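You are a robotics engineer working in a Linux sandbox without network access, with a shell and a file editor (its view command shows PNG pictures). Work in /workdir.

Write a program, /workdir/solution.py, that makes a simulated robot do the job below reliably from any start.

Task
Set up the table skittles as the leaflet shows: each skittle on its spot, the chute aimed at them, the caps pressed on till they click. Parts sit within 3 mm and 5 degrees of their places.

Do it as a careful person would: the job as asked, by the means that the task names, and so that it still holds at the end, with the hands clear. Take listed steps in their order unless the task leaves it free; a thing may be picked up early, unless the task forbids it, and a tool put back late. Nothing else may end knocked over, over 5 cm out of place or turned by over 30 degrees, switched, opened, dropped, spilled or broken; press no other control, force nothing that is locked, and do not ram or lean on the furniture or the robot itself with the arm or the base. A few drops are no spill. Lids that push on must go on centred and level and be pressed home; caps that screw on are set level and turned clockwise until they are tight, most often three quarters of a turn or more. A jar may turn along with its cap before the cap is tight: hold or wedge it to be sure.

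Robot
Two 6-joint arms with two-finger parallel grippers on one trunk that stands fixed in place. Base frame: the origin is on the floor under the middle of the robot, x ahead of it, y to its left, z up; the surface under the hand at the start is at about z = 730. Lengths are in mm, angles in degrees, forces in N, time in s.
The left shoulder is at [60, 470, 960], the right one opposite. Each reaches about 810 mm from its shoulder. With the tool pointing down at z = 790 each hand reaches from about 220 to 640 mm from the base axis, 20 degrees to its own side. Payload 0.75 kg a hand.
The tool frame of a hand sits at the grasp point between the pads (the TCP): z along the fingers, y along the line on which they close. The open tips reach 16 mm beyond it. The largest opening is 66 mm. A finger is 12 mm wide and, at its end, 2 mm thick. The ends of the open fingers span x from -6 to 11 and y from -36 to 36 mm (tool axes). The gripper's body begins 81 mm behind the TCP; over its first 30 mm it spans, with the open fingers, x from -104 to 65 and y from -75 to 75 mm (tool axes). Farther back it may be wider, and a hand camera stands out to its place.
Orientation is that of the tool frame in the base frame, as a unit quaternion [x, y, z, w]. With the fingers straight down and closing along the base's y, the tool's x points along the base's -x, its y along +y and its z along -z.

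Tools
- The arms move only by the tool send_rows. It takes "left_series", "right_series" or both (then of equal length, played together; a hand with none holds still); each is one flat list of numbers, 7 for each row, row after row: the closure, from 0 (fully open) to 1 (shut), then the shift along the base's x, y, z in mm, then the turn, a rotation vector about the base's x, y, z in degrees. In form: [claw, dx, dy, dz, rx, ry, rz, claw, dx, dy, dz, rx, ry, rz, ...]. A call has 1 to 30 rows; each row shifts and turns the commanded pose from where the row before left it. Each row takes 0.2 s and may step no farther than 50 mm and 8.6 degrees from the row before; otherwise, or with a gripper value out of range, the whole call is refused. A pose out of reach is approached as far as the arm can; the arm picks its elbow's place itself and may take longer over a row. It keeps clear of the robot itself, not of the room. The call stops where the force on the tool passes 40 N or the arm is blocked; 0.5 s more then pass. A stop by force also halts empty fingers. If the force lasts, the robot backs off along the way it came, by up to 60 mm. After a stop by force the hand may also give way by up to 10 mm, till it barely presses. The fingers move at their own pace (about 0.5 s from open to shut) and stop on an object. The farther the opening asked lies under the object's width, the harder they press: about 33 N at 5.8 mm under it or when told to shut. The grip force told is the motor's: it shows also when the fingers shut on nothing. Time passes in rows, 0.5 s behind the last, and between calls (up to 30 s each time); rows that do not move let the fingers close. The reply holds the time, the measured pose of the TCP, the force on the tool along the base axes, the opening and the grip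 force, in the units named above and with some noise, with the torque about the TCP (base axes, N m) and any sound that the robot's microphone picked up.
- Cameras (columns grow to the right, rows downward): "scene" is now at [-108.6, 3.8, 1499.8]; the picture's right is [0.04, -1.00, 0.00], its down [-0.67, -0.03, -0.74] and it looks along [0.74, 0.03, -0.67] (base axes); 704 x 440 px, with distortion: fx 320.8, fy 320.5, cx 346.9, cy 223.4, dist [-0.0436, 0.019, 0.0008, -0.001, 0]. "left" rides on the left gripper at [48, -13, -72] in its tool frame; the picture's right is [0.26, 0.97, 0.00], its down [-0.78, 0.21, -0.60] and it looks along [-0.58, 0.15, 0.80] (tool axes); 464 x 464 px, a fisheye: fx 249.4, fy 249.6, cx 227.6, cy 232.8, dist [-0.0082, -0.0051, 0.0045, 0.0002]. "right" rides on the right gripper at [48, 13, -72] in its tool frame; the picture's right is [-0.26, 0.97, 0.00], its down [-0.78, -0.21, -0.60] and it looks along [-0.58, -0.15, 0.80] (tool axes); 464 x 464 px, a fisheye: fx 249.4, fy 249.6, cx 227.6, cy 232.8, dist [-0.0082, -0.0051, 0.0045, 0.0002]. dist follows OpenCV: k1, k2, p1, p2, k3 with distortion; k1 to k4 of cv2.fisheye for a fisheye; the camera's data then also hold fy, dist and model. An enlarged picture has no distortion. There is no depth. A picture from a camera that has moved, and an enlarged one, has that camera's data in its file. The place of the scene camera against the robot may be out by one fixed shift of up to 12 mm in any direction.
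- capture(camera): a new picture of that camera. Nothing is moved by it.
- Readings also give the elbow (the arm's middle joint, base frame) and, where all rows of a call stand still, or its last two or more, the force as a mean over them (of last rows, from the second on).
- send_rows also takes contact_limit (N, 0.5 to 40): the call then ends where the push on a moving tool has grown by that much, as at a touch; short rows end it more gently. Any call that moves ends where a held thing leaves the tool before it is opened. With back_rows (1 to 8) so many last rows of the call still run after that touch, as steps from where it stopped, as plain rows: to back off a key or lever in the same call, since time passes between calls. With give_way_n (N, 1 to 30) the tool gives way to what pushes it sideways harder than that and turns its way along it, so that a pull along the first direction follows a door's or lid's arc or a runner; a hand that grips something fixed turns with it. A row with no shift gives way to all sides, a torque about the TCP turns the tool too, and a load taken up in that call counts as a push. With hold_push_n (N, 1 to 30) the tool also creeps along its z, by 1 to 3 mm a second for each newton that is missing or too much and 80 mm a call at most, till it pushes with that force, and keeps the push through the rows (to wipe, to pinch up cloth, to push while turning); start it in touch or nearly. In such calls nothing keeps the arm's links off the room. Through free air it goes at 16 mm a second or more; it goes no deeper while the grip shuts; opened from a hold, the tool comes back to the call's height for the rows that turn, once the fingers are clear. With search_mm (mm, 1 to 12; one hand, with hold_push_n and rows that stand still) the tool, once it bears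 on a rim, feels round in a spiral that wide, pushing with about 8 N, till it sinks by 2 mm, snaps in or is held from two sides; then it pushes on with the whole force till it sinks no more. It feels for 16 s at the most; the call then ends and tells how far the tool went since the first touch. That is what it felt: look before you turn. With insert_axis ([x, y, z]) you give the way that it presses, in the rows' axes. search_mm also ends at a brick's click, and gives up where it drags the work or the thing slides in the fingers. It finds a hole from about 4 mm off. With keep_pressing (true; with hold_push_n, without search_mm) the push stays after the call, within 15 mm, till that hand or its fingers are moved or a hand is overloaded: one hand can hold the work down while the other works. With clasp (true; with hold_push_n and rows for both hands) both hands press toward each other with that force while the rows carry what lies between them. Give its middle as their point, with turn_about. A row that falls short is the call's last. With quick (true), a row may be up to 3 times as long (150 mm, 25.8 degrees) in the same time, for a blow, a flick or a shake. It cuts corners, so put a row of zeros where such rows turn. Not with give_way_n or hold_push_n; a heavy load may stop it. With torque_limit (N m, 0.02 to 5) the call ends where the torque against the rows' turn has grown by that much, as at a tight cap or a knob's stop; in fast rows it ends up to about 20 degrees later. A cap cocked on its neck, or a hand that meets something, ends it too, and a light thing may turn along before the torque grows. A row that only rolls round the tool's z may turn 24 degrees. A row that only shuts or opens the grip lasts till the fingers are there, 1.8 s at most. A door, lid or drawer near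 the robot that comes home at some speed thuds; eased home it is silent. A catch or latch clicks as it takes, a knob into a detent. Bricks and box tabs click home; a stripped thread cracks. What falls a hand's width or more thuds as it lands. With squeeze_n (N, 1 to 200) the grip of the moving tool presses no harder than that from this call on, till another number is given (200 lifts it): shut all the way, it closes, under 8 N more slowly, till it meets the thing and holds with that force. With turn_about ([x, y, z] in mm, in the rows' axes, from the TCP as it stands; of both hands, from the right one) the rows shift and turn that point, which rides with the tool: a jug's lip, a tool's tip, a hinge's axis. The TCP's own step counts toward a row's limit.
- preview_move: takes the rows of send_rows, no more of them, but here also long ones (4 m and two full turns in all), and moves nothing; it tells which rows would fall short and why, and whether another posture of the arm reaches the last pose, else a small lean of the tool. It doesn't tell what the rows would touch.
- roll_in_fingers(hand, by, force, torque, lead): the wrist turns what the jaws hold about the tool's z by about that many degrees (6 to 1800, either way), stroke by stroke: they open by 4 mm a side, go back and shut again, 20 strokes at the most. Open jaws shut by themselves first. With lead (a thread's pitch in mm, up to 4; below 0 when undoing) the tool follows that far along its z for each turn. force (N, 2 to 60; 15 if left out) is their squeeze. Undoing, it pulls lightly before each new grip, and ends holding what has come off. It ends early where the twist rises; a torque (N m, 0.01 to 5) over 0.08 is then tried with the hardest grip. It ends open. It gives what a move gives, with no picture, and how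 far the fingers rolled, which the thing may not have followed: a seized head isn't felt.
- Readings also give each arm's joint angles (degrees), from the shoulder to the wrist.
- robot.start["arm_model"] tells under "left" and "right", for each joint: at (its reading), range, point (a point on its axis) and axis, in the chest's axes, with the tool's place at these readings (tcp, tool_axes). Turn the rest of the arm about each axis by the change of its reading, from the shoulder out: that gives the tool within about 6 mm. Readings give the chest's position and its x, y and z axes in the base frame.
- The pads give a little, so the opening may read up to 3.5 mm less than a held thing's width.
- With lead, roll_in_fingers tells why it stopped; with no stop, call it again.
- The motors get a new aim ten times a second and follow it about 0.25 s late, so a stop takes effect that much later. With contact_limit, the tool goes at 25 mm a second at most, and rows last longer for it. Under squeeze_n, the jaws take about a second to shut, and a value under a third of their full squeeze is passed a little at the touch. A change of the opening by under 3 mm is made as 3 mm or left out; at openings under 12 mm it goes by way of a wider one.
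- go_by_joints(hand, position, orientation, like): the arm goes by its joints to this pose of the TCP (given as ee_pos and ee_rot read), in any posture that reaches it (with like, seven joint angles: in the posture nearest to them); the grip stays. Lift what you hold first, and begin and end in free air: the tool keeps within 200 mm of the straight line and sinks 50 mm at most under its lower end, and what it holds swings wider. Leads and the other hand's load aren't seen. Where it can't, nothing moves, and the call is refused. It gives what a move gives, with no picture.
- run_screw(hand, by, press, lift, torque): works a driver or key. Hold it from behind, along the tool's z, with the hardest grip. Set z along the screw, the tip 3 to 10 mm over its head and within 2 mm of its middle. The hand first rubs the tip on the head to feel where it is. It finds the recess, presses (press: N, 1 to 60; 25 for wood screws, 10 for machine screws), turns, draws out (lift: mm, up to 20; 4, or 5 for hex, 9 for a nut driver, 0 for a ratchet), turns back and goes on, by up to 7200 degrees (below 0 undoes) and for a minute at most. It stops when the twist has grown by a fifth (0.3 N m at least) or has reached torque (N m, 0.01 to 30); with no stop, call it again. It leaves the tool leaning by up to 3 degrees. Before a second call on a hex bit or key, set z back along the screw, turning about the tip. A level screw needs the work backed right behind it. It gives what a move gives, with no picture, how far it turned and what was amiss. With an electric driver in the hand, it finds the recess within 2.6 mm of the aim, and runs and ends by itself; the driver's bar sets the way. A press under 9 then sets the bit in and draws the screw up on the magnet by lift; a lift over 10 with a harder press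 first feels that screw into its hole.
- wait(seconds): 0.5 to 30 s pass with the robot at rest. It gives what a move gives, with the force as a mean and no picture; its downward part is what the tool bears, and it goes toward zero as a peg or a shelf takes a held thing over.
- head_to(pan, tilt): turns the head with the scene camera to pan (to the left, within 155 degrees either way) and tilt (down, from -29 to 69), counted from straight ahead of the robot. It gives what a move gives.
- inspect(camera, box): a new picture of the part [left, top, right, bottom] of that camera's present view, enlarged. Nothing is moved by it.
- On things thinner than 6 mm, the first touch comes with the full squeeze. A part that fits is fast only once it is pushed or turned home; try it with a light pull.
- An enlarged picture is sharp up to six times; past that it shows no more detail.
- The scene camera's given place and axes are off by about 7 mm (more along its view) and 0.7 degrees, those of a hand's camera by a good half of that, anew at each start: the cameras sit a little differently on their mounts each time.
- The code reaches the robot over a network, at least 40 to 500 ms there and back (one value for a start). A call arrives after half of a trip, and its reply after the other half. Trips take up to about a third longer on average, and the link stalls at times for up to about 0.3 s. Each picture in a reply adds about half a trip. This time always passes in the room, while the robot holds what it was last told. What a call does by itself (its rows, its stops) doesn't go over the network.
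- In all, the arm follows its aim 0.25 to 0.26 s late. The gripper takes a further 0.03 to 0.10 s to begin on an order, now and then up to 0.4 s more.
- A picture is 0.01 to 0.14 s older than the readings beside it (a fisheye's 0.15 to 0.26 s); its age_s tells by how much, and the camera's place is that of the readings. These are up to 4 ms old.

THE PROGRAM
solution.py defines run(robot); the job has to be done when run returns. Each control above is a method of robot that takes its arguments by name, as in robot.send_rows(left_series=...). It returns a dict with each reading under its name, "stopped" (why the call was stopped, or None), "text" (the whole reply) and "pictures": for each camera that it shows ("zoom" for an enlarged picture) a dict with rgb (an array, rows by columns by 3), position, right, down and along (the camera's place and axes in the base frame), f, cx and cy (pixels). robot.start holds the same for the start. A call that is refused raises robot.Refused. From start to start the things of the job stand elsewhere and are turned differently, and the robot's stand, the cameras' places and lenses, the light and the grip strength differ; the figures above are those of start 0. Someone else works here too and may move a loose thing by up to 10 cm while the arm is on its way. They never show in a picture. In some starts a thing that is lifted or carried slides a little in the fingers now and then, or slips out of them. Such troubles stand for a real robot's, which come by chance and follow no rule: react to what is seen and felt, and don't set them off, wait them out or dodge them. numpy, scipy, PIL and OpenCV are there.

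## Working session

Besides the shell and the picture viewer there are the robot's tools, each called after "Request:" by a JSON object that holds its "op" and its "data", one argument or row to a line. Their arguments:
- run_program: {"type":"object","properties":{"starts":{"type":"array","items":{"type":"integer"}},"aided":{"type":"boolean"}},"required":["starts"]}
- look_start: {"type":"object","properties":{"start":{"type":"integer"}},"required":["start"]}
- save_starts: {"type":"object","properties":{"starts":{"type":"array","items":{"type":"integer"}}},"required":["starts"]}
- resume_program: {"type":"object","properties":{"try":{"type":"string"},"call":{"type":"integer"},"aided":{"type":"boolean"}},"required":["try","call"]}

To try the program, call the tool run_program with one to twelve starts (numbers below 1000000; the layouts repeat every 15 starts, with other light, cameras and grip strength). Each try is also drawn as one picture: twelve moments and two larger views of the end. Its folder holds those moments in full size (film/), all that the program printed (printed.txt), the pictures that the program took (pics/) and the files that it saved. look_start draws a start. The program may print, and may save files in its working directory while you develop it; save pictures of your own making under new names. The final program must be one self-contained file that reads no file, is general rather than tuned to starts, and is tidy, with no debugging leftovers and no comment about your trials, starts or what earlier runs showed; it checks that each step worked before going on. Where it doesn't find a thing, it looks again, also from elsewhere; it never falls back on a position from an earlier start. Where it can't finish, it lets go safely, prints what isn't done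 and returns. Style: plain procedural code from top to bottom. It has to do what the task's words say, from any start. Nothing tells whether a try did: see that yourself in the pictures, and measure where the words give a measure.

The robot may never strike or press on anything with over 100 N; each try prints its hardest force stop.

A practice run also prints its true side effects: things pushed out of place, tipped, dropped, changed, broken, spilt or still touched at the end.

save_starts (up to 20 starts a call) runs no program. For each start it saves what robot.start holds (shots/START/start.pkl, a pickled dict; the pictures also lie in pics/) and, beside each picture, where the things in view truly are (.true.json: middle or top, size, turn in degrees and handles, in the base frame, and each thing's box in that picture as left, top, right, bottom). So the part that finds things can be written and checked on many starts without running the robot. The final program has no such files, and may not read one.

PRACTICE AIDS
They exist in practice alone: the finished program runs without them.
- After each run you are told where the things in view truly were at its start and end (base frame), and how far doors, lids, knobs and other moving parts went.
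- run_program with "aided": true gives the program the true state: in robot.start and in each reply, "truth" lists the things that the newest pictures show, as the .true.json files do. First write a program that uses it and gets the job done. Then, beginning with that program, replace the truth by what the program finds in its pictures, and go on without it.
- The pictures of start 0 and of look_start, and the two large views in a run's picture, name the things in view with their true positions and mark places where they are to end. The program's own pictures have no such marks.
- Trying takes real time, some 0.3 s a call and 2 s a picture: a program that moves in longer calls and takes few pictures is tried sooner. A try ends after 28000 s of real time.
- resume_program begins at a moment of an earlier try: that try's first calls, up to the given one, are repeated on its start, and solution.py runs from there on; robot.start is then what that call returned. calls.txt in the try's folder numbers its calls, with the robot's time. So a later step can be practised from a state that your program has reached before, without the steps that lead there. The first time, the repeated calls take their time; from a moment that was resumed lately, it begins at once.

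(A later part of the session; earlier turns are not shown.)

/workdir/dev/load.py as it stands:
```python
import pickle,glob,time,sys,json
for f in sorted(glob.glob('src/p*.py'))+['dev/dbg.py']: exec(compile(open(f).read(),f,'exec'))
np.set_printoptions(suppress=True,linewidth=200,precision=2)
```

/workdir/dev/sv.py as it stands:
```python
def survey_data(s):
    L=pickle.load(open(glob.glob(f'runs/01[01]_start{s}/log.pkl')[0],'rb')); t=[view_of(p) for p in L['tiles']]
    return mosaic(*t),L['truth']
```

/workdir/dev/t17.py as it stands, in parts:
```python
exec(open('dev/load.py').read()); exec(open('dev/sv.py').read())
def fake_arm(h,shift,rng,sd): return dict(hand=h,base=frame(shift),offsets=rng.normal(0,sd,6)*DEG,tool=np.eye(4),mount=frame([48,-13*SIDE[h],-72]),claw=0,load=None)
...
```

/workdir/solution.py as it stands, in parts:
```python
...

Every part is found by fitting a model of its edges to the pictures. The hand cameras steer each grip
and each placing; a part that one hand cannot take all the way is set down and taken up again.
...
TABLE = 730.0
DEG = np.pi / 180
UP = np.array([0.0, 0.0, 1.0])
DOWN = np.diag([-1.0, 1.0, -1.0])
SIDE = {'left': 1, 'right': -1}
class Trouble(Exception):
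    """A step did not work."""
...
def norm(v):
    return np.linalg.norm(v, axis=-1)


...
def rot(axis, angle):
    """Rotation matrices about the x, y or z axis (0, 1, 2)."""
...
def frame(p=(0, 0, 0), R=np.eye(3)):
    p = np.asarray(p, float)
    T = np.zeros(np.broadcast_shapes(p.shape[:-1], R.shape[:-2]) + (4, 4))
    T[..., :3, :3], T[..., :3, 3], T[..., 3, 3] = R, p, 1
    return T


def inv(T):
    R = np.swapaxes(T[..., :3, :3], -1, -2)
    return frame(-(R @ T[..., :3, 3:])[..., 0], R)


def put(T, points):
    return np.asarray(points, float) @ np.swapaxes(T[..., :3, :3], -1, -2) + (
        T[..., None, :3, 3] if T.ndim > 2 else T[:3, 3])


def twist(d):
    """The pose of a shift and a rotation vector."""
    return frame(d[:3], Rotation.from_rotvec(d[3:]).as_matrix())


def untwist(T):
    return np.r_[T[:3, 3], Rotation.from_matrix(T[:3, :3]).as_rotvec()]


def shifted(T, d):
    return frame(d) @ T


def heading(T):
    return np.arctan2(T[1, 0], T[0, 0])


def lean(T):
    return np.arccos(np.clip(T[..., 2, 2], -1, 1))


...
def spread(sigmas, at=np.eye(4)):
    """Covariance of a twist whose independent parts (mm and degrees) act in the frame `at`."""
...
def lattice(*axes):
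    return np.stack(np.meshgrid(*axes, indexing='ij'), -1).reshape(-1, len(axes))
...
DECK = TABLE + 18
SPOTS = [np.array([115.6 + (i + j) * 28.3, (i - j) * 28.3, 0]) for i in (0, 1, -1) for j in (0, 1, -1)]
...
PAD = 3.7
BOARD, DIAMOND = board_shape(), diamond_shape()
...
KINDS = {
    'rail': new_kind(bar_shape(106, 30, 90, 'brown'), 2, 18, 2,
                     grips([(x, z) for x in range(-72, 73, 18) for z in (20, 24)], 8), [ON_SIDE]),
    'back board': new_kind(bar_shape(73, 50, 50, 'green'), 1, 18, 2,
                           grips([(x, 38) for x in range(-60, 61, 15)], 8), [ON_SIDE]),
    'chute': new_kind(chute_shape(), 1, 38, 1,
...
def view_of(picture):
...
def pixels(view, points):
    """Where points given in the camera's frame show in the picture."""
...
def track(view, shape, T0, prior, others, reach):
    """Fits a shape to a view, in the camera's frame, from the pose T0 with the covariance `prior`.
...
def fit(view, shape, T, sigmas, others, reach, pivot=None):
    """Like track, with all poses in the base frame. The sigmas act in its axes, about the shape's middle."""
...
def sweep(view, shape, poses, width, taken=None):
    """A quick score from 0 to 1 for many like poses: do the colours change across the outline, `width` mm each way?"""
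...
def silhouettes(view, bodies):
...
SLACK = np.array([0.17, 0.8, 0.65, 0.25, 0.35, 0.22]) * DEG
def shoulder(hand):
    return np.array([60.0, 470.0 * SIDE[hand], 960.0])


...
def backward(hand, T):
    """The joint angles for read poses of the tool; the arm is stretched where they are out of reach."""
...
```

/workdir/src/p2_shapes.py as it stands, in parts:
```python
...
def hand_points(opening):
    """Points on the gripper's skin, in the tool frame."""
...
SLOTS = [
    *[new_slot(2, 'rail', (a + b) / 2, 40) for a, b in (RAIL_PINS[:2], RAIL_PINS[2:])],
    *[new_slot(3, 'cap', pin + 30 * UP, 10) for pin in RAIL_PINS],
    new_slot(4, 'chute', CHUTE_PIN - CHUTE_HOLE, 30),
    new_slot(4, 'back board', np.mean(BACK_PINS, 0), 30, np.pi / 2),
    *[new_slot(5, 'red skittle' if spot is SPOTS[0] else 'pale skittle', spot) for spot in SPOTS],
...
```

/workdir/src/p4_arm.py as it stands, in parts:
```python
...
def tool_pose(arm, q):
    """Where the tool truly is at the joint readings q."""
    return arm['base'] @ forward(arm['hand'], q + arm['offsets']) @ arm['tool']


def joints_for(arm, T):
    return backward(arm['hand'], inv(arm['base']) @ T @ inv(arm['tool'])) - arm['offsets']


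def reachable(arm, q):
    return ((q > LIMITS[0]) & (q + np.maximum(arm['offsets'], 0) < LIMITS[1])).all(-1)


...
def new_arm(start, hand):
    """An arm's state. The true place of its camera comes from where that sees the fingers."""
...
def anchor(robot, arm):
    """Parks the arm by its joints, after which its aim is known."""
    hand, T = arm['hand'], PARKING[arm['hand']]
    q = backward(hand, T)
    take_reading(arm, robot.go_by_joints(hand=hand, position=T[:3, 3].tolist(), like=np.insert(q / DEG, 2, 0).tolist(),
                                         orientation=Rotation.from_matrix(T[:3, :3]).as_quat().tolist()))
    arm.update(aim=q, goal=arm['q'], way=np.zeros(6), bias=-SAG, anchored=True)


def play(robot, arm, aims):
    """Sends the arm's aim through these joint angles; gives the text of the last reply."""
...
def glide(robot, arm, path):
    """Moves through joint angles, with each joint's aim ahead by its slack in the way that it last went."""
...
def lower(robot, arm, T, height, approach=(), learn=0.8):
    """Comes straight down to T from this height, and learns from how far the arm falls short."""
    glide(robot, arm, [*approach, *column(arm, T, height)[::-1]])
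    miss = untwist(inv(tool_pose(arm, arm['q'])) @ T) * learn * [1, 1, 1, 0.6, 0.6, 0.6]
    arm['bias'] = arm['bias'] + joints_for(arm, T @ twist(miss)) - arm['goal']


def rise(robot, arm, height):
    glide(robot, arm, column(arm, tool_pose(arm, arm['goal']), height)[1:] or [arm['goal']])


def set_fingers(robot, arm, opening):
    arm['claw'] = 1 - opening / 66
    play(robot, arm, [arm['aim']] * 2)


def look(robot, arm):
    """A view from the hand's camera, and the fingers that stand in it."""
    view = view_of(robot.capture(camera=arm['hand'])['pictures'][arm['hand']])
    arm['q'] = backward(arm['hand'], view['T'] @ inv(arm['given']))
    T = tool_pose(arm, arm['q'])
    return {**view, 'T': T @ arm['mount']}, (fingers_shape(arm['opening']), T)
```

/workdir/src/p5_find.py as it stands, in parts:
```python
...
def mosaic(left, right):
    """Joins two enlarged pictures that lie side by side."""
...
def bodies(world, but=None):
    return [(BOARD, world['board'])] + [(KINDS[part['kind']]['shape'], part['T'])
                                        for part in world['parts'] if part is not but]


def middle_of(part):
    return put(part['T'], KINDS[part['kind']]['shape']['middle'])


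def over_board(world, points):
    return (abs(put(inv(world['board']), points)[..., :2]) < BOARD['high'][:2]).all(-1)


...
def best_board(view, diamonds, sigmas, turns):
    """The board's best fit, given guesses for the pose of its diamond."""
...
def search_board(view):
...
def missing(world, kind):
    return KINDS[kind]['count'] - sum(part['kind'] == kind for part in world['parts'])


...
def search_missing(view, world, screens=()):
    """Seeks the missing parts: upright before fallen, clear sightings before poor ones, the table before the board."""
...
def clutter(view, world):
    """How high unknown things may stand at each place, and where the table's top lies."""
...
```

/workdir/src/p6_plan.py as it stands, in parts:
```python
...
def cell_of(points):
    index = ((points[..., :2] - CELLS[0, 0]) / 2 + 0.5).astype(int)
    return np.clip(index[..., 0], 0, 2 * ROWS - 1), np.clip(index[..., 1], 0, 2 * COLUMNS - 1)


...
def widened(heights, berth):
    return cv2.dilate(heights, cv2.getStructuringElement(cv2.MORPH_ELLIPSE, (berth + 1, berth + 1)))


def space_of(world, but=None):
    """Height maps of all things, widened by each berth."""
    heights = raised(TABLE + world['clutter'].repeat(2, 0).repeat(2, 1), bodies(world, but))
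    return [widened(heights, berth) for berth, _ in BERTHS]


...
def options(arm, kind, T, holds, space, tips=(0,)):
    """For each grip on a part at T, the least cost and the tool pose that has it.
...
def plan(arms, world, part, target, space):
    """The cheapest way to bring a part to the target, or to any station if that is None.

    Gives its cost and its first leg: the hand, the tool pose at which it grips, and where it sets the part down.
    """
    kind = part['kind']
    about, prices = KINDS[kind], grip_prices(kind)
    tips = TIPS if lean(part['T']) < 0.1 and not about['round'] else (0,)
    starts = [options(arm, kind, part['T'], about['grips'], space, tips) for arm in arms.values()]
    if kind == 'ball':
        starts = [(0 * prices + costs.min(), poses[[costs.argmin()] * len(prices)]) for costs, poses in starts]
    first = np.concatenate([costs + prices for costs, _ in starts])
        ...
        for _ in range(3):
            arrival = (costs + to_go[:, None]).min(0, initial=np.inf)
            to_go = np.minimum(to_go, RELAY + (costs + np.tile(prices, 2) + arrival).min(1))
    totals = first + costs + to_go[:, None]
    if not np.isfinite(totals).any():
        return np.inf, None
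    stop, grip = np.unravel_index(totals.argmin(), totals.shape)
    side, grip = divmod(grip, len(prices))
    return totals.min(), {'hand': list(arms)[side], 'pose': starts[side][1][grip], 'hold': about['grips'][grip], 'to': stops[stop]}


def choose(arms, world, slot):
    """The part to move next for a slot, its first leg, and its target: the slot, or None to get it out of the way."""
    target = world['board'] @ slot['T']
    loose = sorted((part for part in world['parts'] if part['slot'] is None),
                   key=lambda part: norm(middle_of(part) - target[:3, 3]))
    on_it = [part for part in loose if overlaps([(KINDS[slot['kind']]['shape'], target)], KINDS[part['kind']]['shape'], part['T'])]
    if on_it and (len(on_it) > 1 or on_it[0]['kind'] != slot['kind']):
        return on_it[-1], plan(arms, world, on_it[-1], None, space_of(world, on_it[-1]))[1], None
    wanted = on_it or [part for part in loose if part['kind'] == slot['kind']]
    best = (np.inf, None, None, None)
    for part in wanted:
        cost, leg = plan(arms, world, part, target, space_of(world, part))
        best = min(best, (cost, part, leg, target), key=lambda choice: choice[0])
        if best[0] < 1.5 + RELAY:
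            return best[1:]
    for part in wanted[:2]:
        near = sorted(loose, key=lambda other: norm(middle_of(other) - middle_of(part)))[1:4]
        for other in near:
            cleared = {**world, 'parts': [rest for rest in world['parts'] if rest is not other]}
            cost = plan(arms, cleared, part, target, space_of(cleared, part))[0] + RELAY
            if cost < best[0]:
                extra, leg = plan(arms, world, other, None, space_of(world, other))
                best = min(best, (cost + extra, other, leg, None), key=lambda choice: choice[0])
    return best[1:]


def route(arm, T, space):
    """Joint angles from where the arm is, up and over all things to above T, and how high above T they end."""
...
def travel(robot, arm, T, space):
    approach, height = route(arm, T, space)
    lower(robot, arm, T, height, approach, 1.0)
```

```bash
cd /workdir
python - <<'E'
s=open('src/p6_plan.py').read()
old=s[s.index("    return totals.min(), {'hand'"):s.index("def choose(")]
new='''    arm, hold = list(arms.values())[side], about['grips'][grip]
    end = options(arm, kind, stops[stop], hold[None], space)[1][0]
    return totals.min(), {'arm': arm, 'start': starts[side][1][grip], 'hold': hold, 'to': end @ inv(hold),
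                          'arrives': target is not None and stop == 0}


'''
s=s.replace(old,new).replace("Gives its cost and its first leg: the hand, the tool pose at which it grips, and where it sets the part down.","Gives its cost and its first leg: the arm, the tool pose at which it grips, the grip, and where it sets the part.")
open('src/p6_plan.py','w').write(s)
E
cat > src/p7_survey.py <<'E'


# ---------------------------------------------------------------- surveying and calibrating

def scene_view(robot, world):
    view = mosaic(*[view_of(robot.inspect(camera='scene', box=box)['pictures']['zoom']) for box in world['boxes']])
    return {**view, 'T': world['level'] @ view['T']}


def levelled(board):
    return frame((*board[:2, 3], DECK), rot(2, heading(board)))


def new_world(robot):
    """Turns the head to the table and finds the board, whose top then serves as the level."""
    for tilt in (48, 44, 52):
        robot.head_to(pan=0, tilt=tilt)
        view = view_of(robot.capture(camera='scene')['pictures']['scene'])
        uv = pixels(view, put(inv(view['T']), [(200, 540, TABLE), (200, -600, TABLE), (840, 0, TABLE + 70)]))
        (left, bottom), (right, _), (_, top) = np.clip(uv, 0, np.array(view['rgb'].shape[1::-1]) - 1).astype(int).tolist()
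        middle = (left + right) // 2
        world = {'boxes': ([left, top, middle + 4, bottom], [middle - 4, top, right, bottom]),
                 'level': np.eye(4), 'parts': [], 'refuted': []}
        found = search_board(scene_view(robot, world))
        if found and found['share'] > 0.6:
            return {**world, 'board': levelled(found['T']), 'level': levelled(found['T']) @ inv(found['T'])}
    raise Trouble('the board was not found')


def settled(world, kind, T):
    """The resting pose that is nearest to a fitted one."""
    about = KINDS[kind]
    middle = put(T, about['shape']['middle'])
    rest = max(about['rests'], key=lambda rest: -abs(rest[2, 2] - T[2, 2]) + (0 if about['round'] else rest[2, 1] * T[2, 1]))
    axis = 0 if abs(rest[2, 0]) < 0.5 else 2
    yaw = np.arctan2(T[1, axis], T[0, axis]) - np.arctan2(rest[1, axis], rest[0, axis])
    return frame((*middle[:2], DECK if over_board(world, middle) else TABLE), rot(2, yaw)) @ rest


def astray(kind, A, B):
    """How far a part's marks at the pose A lie to the side of those at B, and how far above."""
    gaps = put(A, KINDS[kind]['marks']) - put(B, KINDS[kind]['marks'])
    return norm(gaps[:, :2]).max(), gaps[:, 2].max()


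def survey(robot, world):
    """Follows the board and the known parts in the scene camera, and seeks the others."""
    view = scene_view(robot, world)
    found = fit(view, BOARD, world['board'], STANDING, bodies(world)[1:], 8)
    if found['share'] < 0.62:
        found = max(found, search_board(view) or found, key=lambda choice: choice['share'])
    board = levelled(found['T'])
    for part in world['parts']:
        if over_board(world, middle_of(part)):
            part['T'] = board @ inv(world['board']) @ part['T']
    world['board'], kept = board, []
    for part in world['parts']:
        found = fit(view, KINDS[part['kind']]['shape'], part['T'], STANDING, bodies(world, part), 5)
        if found['sight'] < 0.3 or (part['slot'] and found['share'] > 0.4 and astray(part['kind'], found['T'], part['T'])[0] < 3):
            kept.append(part)
        elif found['share'] > 0.65:
            part.update(T=settled(world, part['kind'], found['T']), slot=None)
            kept.append(part)
    world['parts'] = kept
    search_missing(view, world)
    world['clutter'], world['top'] = clutter(view, world)


def viewpoints(arm, world, space, aim, scatter):
    """Tool poses well clear of all things, from which the hand's camera looks at about this point."""
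    rng, count = np.random.default_rng(0), 3000
    azimuth, tilt, roll = rng.uniform((-np.pi, 0, -np.pi), (np.pi, 0.75, np.pi), (count, 3)).T
    R = rot(2, azimuth) @ rot(1, tilt) @ DOWN @ rot(2, roll)
    back = arm['mount'][:3, 3] + np.outer(rng.uniform(220, 420, count), arm['mount'][:3, 2])
    poses = frame(aim + rng.uniform(-1, 1, (count, 1)) * scatter - (R @ back[..., None])[..., 0], R)
    q, p = joints_for(arm, poses), poses[:, :3, 3]
    poses = poses[reachable(arm, q) & (q[:, 2] > 45 * DEG) & (q[:, 4] > 25 * DEG) & (abs(q[:, 5]) < 160 * DEG)
                  & (p[:, 2] > TABLE + 155) & (p[:, 2] < TABLE + 240) & (p[:, 0] > 240) & (abs(p[:, 1]) < 400)]
    skin = put(poses, hand_points(66)[::3])
    return poses[(skin[..., 2] - 40 > widened(space[3], 36)[cell_of(skin)]).all(1)]


def sight_board(view, world, fingers, wide):
    """The board as a hand's camera sees it. A wide search turns the camera about till the diamond fits."""
    guess, sigmas = world['board'], (10, 10, 10, 3, 3, 3)
    if wide:
        swings = np.arange(-15, 15, 0.6) * DEG
        turns = Rotation.from_rotvec(lattice(swings, swings, np.arange(-9, 10, 3) * DEG)).as_matrix()
        poses = view['T'] @ frame(R=turns) @ inv(view['T']) @ guess @ frame(SPOTS[0])
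        guess = best_board(view, [poses[sweep(view, DIAMOND, poses, 3).argmax()]], sigmas, [0])['T']
    others = [(shape, guess @ inv(world['board']) @ T) for shape, T in bodies(world)[1:]]
    return fit(view, BOARD, guess, sigmas, [*others, fingers], 12, view['T'][:3, 3])


def fit_arm(arm, sightings, board):
    """Sets the errors of the arm's foot, joints and tool so that all sightings show the board in one place."""
    sigmas = np.r_[15, 15, 4, np.array([0.7, 0.7, 1.5, 4, 4, 4, 4, 4, 4]) * DEG, 1.5, 1.5, 1.5, np.full(3, 0.7 * DEG)]
    centre = frame(board[:3, 3])

    def errors(x):
        arm.update(base=centre @ twist((x * sigmas)[:6]) @ inv(centre), offsets=(x * sigmas)[6:12], tool=twist((x * sigmas)[12:]))
        return np.concatenate([x] + [weight @ untwist(inv(tool_pose(arm, q) @ arm['mount'] @ seen) @ board)
                                     for q, seen, weight in sightings])

    errors(least_squares(errors, np.zeros(18), loss='soft_l1', f_scale=2.5).x)


def calibrate(robot, arm, world):
    """Looks at the board from poses that differ in all joints, to learn where the hand truly is."""
    space, sightings, visited = space_of(world), [], [arm['q']]
    while len(sightings) < 10 and len(visited) < 18:
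        wide = len(sightings) < 3
        aim, scatter = put(world['board'], SPOTS[0] * wide), world['board'][:3, 0] * 170 * (not wide)
        poses = viewpoints(arm, world, space, aim, scatter)
        gaps = norm((joints_for(arm, poses)[:, None] - visited) * [2, 2, 1.5, 1, 1, 0.5]).min(1)
        travel(robot, arm, poses[gaps.argmax() if sightings else norm(poses[:, :3, 3] - aim).argmin()], space)
        view, fingers = look(robot, arm)
        visited.append(arm['q'])
        found = sight_board(view, world, fingers, wide)
        if found['share'] > 0.55 and found['count'] > 70:
            seen = inv(view['T']) @ found['T']
            doubt = 4 * np.linalg.inv(found['info']) + spread((0.6, 0.6, 0.6, 0.15, 0.15, 0.15), inv(seen))
            sightings.append((arm['q'], seen, np.linalg.cholesky(np.linalg.inv(doubt)).T))
            fit_arm(arm, sightings, world['board'])
    park(robot, arm, space)
    if len(sightings) < 6:
        raise Trouble(f"the {arm['hand']} hand's camera does not find the board")


def park(robot, arm, space):
    """Takes the arm out of the scene camera's way."""
    q = backward(arm['hand'], PARKING[arm['hand']])
    if abs(arm['goal'] - q).max() > 6 * DEG:
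        glide(robot, arm, [*route(arm, tool_pose(arm, q), space)[0], q])
    if not arm['anchored']:
        anchor(robot, arm)
E
cat > src/p8_skills.py <<'E'


# ---------------------------------------------------------------- picking and placing

def clearance(kind, T, tool):
    """How far the tool must rise for its finger tips to be above a part at T."""
    about = KINDS[kind]
    return put(T, np.vstack(about['shape']['corners']))[:, 2].max() - put(tool, about['hand'])[:, 2].min() + 3


def see_load(view, fingers, arm):
    """Measures how the held part sits in the fingers."""
    load, tool = arm['load'], fingers[1]
    shape, pivot = KINDS[load['kind']]['shape'], frame((PAD, 0, 8))
    to_camera = inv(view['T']) @ tool

    def follow(held):
        prior = spread((3, 0.7, 3, 2.5, 5, 2.5), inv(held) @ pivot)
        return track(view, shape, to_camera @ held, prior, [(fingers[0], to_camera)], 5)

    found = follow(load['held'])
    if found['share'] < 0.85:
        slides = lattice(np.arange(-15, 16, 1.5), [0], np.arange(-6, 16, 1.5))
        guesses = []
        for angle in np.arange(-39, 40, 3) * DEG:
            poses = pivot @ frame(slides, rot(1, angle)) @ inv(pivot) @ load['held']
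            scores = sweep(view, shape, tool @ poses, 1, silhouettes(view, [fingers]))
            guesses.append((scores.max(), poses[scores.argmax()]))
        other = follow(max(guesses, key=lambda guess: guess[0])[1])
        found = other if other['share'] > found['share'] + 0.1 else found
    if arm['opening'] < 6 or found['share'] < 0.4:
        raise Trouble(f"the {load['kind']} is not in the fingers as it should be")
    load['held'] = inv(to_camera) @ found['T']


def load_pose(arm):
    return tool_pose(arm, arm['q']) @ arm['load']['held']


def pick(robot, world, part, leg, space):
    """Comes down on a part, steering by the hand's camera, grips it and lifts it."""
    arm, kind, about = leg['arm'], part['kind'], KINDS[part['kind']]
    T, grip = part['T'], inv(part['T']) @ leg['start']
    clear = clearance(kind, T, leg['start'])
    arm['claw'] = 1 - about['opening'] / 66
    travel(robot, arm, shifted(leg['start'], (clear + 22) * UP), space)
    for height, drop, reach in ((clear, 22, 11), (0, clear, 5)):
        view, fingers = look(robot, arm)
        found = fit(view, about['shape'], T, (5, 5, 1, 0.4, 0.4, 3), [*bodies(world, part), fingers], reach)
        if found['share'] < 0.65:
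            world['parts'] = [other for other in world['parts'] if other is not part]
            search_missing(view, world, [fingers])
            raise Trouble(f'the {kind} is not where it was seen')
        T = found['T']
        lower(robot, arm, shifted(T @ grip, height * UP), drop)
    for _ in range(3):
        if norm((tool_pose(arm, arm['q']) - T @ grip)[:3, 3]) < 1.8:
            break
        lower(robot, arm, T @ grip, 8)
    set_fingers(robot, arm, 0)
    if not about['width'] - 9 < arm['opening'] < about['width'] + 6:
        raise Trouble(f'the grip missed the {kind}')
    arm['load'] = {'kind': kind, 'held': inv(leg['hold']) @ shifted(np.eye(4), (0, 0, 0))}
    rise(robot, arm, 20)
    see_load(*look(robot, arm), arm)


def align(robot, arm, to, height, tolerance):
    """Bobs the held part up and down till it hangs over the pose `to`, this high above it."""
    for attempt in range(7):
        side, above = astray(arm['load']['kind'], load_pose(arm), to)
        if side < tolerance + 0.1 * attempt and abs(above - height) < 1.2 + 0.2 * attempt:
            break
        lower(robot, arm, shifted(to, height * UP) @ inv(arm['load']['held']), 8, learn=0.7)


def see_place(robot, arm, world, part, to):
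    """Looks at the held part and at the board; gives the pose `to` on the board as this hand must aim at it."""
    view, fingers = look(robot, arm)
    see_load(view, fingers, arm)
    others = [*bodies(world, part)[1:], fingers, (KINDS[part['kind']]['shape'], load_pose(arm))]
    found = fit(view, BOARD, world['board'], (4, 4, 2, 0.7, 0.7, 1), others, 8, to[:3, 3])
    if found['share'] < 0.5 or found['count'] < 25:
        raise Trouble('the board is not where it was seen')
    return found['T'] @ inv(world['board']) @ to


def press(robot, arm, to):
    """Pushes the held cap straight down, harder step by step; tells whether it clicked."""
    idle, push = arm['force'], np.zeros(3)
    for force in np.arange(5, 46, 4):
        push[2] = -force
        q = joints_for(arm, shifted(to, min(astray('cap', load_pose(arm), to)[1] - 2, 9) * UP) @ inv(arm['load']['held']))
        levers = (tool_pose(arm, q + 1e-4 * np.eye(6))[:, :3, 3] - tool_pose(arm, q)[:3, 3]) / 1e-4
        arm['goal'] = q
        if 'click' in play(robot, arm, [q + arm['bias'] + arm['way'] * SLACK + levers @ push / STIFFNESS] * 2):
            return True
        felt = arm['force'] - idle
        if felt[2] > 31:
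            break
        push[:2] += 0.4 * felt[:2]
    return False


def mate(robot, arm, world, part, to, aim, slot):
    """Threads the held part on its pins and brings it home."""
    kind, entry = part['kind'], slot['entry']
    for _ in range(5):
        align(robot, arm, aim, entry + 2.5, 0.7)
        if kind == 'cap':
            if press(robot, arm, aim):
                return
        else:
            lower(robot, arm, shifted(aim, (entry - 9) * UP) @ inv(arm['load']['held']), 11, learn=0)
            aim = see_place(robot, arm, world, part, to)
            if astray(kind, load_pose(arm), aim)[1] < entry - 4:
                for height, drop in ((10, entry - 19), (0, 10)):
                    lower(robot, arm, shifted(aim, height * UP) @ inv(arm['load']['held']), drop, learn=0)
                return
        lower(robot, arm, shifted(aim, (entry + 5) * UP) @ inv(arm['load']['held']), 8, learn=0)
        aim = see_place(robot, arm, world, part, to)
    raise Trouble(f'the {kind} does not go on')


def release(robot, arm, to):
    kind = arm['load']['kind']
    set_fingers(robot, arm, KINDS[kind]['opening'])
    arm['load'] = None
    rise(robot, arm, clearance(kind, to, tool_pose(arm, arm['goal'])) + 8)


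def set_down(robot, arm, part, to, space):
    """Sets the held part down on bare ground."""
    travel(robot, arm, shifted(to, 20 * UP) @ inv(arm['load']['held']), space)
    see_load(*look(robot, arm), arm)
    lower(robot, arm, to @ inv(arm['load']['held']), 20)
    align(robot, arm, to, 0, 5)
    release(robot, arm, to)
    part['T'] = to


def put_in(robot, arm, world, part, to, slot, space):
    """Sets the held part in its slot, lets go and checks how it sits."""
    kind, entry = part['kind'], slot['entry']
    travel(robot, arm, shifted(to, (entry + 28) * UP) @ inv(arm['load']['held']), space)
    aim = see_place(robot, arm, world, part, to)
    lower(robot, arm, shifted(aim, (entry + 6) * UP) @ inv(arm['load']['held']), 22)
    aim = see_place(robot, arm, world, part, to)
    if entry:
        mate(robot, arm, world, part, to, aim, slot)
    else:
        align(robot, arm, aim, 0.3, 1.0)
    release(robot, arm, aim)
    view, fingers = look(robot, arm)
    shape, shift = KINDS[kind]['shape'], aim @ inv(to)
    others = [(other, shift @ T) for other, T in bodies(world, part)] + [fingers]
    board = fit(view, BOARD, others[0][1], (3, 3, 2, 0.7, 0.7, 1), [*others[1:], (shape, aim)], 5, aim[:3, 3])['T']
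    found = fit(view, shape, board @ inv(world['board']) @ to, (3, 3, 0.3, 0.4, 0.4, 2), [(BOARD, board), *others[1:]], 5)
    part['T'] = world['board'] @ inv(board) @ found['T']
    if found['share'] < 0.5 or astray(kind, part['T'], to)[0] > 2.0:
        raise Trouble(f'the {kind} does not sit in its place')
    part['slot'] = slot


def move(robot, arms, world, part, leg, target, slot):
    """Brings a part to its slot, in several legs if need be, or out of the way if there is no target."""
    space = space_of(world, part)
    for _ in range(4):
        arm = leg['arm']
        pick(robot, world, part, leg, space)
        if leg['arrives']:
            return put_in(robot, arm, world, part, leg['to'], slot, space)
        set_down(robot, arm, part, leg['to'], space)
        leg = None if target is None else plan(arms, world, part, target, space)[1]
        if not leg:
            return
        if leg['arm'] is not arm:
            park(robot, arm, space_of(world))
E
cat > src/p9_main.py <<'E'


# ---------------------------------------------------------------- the job

def open_slots(world):
    """The empty slots in the leaflet's order: the near rail before the far one, else the far slots first."""
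    def order(slot):
        place = (world['board'] @ slot['T'])[:3, 3]
        return slot['step'], place[0] if slot['kind'] == 'rail' else -min(norm(place - shoulder(hand)) for hand in SIDE)

    return sorted((slot for slot in SLOTS if not any(part['slot'] is slot for part in world['parts'])), key=order)


def recover(robot, arm, world):
    """Lets go of whatever the hand holds and lifts it clear."""
    set_fingers(robot, arm, max(arm['opening'] + 16, 30) if arm['opening'] < 50 else 66)
    arm['load'] = None


def run(robot):
    arms = {hand: new_arm(robot.start, hand) for hand in SIDE}
    for arm in arms.values():
        anchor(robot, arm)
    world = new_world(robot)
    survey(robot, world)
    for arm in arms.values():
        calibrate(robot, arm, world)
    failures = 0
    while failures < 6:
        survey(robot, world)
        if not open_slots(world):
            break
        slot = open_slots(world)[0]
        part, leg, target = choose(arms, world, slot)
        try:
            if not leg:
                raise Trouble(f"no way to the {slot['kind']}")
            move(robot, arms, world, part, leg, target, slot)
        except Trouble as trouble:
            print(trouble)
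            failures += 1
            for arm in arms.values():
                recover(robot, arm, world)
        for arm in arms.values():
            park(robot, arm, space_of(world))
    print('not done:', [slot['kind'] for slot in open_slots(world)])
E
cat > dev/hooks.py <<'E'


import os, pickle, time
np.set_printoptions(suppress=True, linewidth=200, precision=1)
DBG = dict(n=0, t=0, view=None, items=[], log=open('log.txt', 'w'), state=[], tag='')
def log(*a): print('%4d %5.0f' % (DBG['n'], DBG['t']), *a, file=DBG['log'], flush=True)
def shape_name(s):
    return next((k for k, a in KINDS.items() if a['shape'] is s), 'board' if s is BOARD else 'other')
def flush_view():
    if DBG['view'] is not None and DBG['items']:
        v = DBG['view']; DBG['state'].append((DBG['vn'], v['T'], DBG['items']))
    DBG['view'] = None; DBG['items'] = []
class Spy:
    def __init__(s, robot): s.robot = robot; s.start = robot.start; s.Refused = robot.Refused
    def __getattr__(s, name):
        def call(**kw):
            r = getattr(s.robot, name)(**kw); DBG['n'] += 1; DBG['t'] = r.get('time_s', DBG['t']); DBG['reply'] = r
            if r.get('truth'): DBG['truth'] = r['truth']
            extra = [l for l in r['text'].split('\n') if not l.startswith(('time_s', 'left_', 'right_', 'chest', 'head'))]
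            if name == 'send_rows' and (extra or r['stopped']): log('   TEXT', extra, r['stopped'])
            return r
        return call
def wrap(name, before=None, after=None):
    f = globals()[name]
    def g(*a, **k):
        if before: before(*a, **k)
        r = f(*a, **k)
        if after: after(r, *a, **k)
        return r
    globals()[name] = g
def _look(r, robot, arm): flush_view(); DBG['view'] = r[0]; DBG['vn'] = DBG['n']; DBG['items'] = [('fingers', arm['opening'], inv(r[0]['T']) @ r[1][1])]
wrap('look', after=_look)
def _scene(r, robot, world): flush_view()
wrap('scene_view', after=_scene)
def _track(r, view, shape, T0, prior, others, reach):
    if DBG['view'] is not None and not DBG.get('mute'):
        d = put(r['T'], shape['middle']) - put(T0, shape['middle']); R = view['T'][:3, :3]
        a = R @ r['T'][:3, :3] @ untwist(inv(T0) @ r['T'])[3:] / DEG
        DBG['items'].append((shape_name(shape), T0, r['T']))
        log('   fit', shape_name(shape), 'share %.2f sight %.2f n %.0f' % (r['share'], r['sight'], r['count']), R @ d, a)
wrap('track', after=_track)
wrap('search_missing', lambda *a: DBG.update(mute=True), lambda *a: DBG.update(mute=False))
def _lower(r, robot, arm, T, height, *a, **k):
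    A = tool_pose(arm, arm['q'])
    log('   lower %.0f' % height, 'miss', A[:3, 3] - T[:3, 3], 'rot %.1f' % (norm(untwist(inv(A) @ T)[3:]) / DEG), 'F', arm['force'])
wrap('lower', after=_lower)
wrap('set_fingers', after=lambda r, robot, arm, o: log('   fingers', o, arm['opening'], 'F', arm['force']))
def _pick(robot, world, part, leg, space):
    T = leg['start']; DBG['hold'] = leg['hold']
    log('PICK', part['kind'], leg['arm']['hand'], middle_of(part), 'hold', leg['hold'][:3, 3], 'tilt %.0f tip %.0f' % (np.arccos(-T[2, 2]) / DEG, np.arcsin(T[2, 1]) / DEG), 'q', (joints_for(leg['arm'], T) / DEG).round(), '->', leg['to'][:3, 3], leg['arrives'])
wrap('pick', _pick)
def _load(r, view, fingers, arm):
    P = frame((PAD, 0, 8)); d = untwist(inv(P) @ arm['load']['held'] @ DBG['hold'] @ P); log('   in hand', d[:3], d[3:] / DEG, 'open', arm['opening'])
wrap('see_load', after=_load)
def _placed(r, robot, arm, world, part, to, slot, space):
    log('PLACED', part['kind'], (inv(world['board']) @ part['T'])[:3, 3] - slot['T'][:3, 3], 'yaw %.1f' % (untwist(inv(to) @ part['T'])[5] / DEG))
wrap('put_in', lambda robot, arm, world, part, to, *a: log('PUT q', (joints_for(arm, to @ inv(arm['load']['held'])) / DEG).round()), _placed)
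wrap('set_down', lambda *a: log('SET'))
wrap('release', lambda robot, arm, to: log('   release', np.array(astray(arm['load']['kind'], load_pose(arm), to)), 'F', arm['force']))
def _play(r, robot, arm, aims):
    if DBG.get('press'): log('   press', load_pose(arm)[:3, 3] - DBG['press'][0][:3, 3], 'F', arm['force'] - DBG['press'][1])
wrap('play', after=_play)
wrap('press', lambda robot, arm, to: DBG.update(press=(to, arm['force'])), lambda *a: DBG.update(press=None))
def _fit_arm(r, arm, sightings, board):
    e = np.array([untwist(inv(frame(tool_pose(arm, q)[:3, 3])) @ tool_pose(arm, q) @ arm['mount'] @ s @ inv(board) @ frame(tool_pose(arm, q)[:3, 3])) for q, s, w in sightings])
    DBG.setdefault('cal', {})[arm['hand']] = (sightings, board, {k: v for k, v in arm.items()})
    if len(sightings) in (6, 10): log('CAL', arm['hand'], arm['offsets'] / DEG, 'base', put(arm['base'], board[:3, 3]) - board[:3, 3], untwist(arm['base'])[3:] / DEG, 'tool', arm['tool'][:3, 3], 'res', norm(e[:, :3]), (norm(e[:, 3:]) / DEG).round(2).max())
wrap('fit_arm', after=_fit_arm)
def _survey(r, robot, world):
    log('SURVEY', world['board'][:2, 3], '%.1f' % (heading(world['board']) / DEG), 'missing', [k for k in KINDS if missing(world, k)], 'fallen', [p['kind'] for p in world['parts'] if lean(p['T']) > 0.3 and p['kind'] != 'ball'], 'filled', sum(bool(p['slot']) for p in world['parts']))
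    DBG['state'].append((DBG['n'], 'world', pickle.dumps({**world, 'clutter': None, 'top': None})))
wrap('survey', after=_survey)
_print = print
def print(*a, **k):
    if 'file' not in k: log('PRINT', *a)
    _print(*a, **k)
_run = run
def run(robot):
    try: _run(Spy(robot))
    finally:
        flush_view(); pickle.dump((DBG['state'], DBG.get('cal')), open('state.pkl', 'wb'))
E
cat > build.sh <<'E'
#!/bin/sh
cd /workdir && cat src/p[1-9]_*.py > solution.py && if [ -n "$1" ]; then cat dev/hooks.py >> solution.py; fi; if [ -n "$2" ]; then cat $2 >> solution.py; fi; python -m py_compile solution.py && wc -l solution.py
E
chmod +x build.sh; sed -i 's/while failures < 6/while failures < 3/' src/p9_main.py; ./build.sh dev
python - <<'E'
exec(open('dev/load.py').read())
v,world=pickle.load(open('dev/w0.pkl','rb')); st=pickle.load(open('shots/0/start.pkl','rb'))
for h in SIDE:
    t0=time.time(); arm=new_arm(st,h); space=space_of(world); arm['goal']=backward(h,PARKING[h])
    for wide in (True,False):
        P=viewpoints(arm,world,space,put(world['board'],SPOTS[0]*wide),world['board'][:3,0]*170*(not wide)); print(h,len(P),P[:,:3,3].min(0),P[:,:3,3].max(0),time.time()-t0)
    r=route(arm,P[0],space); print(len(r[0]),r[1],time.time()-t0)
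for p in world['parts']: assert abs(settled(world,p['kind'],p['T'])-p['T']).max()<2,(p,settled(world,p['kind'],p['T']))
for k,a in KINDS.items():
    for r in a['rests']:
        T=frame((300,0,TABLE),rot(2,1.))@r; assert abs(settled(world,k,T)-T).max()<.01,(k,r)
E
```

```text
1496 solution.py
left 52 [ 260.   -166.76  885.1 ] [549.67 118.57 969.85] 0.12891030311584473
left 199 [262.82 -94.63 885.1 ] [628.47 343.82 969.85] 0.1479504108428955
1 15 0.1671619415283203
right 588 [ 245.34 -399.21  885.09] [618.12  20.92 969.64] 0.13330936431884766
right 382 [ 245.34 -390.18  885.09] [618.12  96.62 969.64] 0.15314054489135742
1 15 0.17102599143981934Traceback (most recent call last):
  File "<stdin>", line 11, in <module>
AssertionError: ('chute', array([[ 0.  ,  0.  , -1.  , 31.65],
       [ 0.  ,  1.  ,  0.  , -0.  ],
       [ 1.  ,  0.  ,  0.  , 70.5 ],
       [ 0.  ,  0.  ,  0.  ,  1.  ]]))
```

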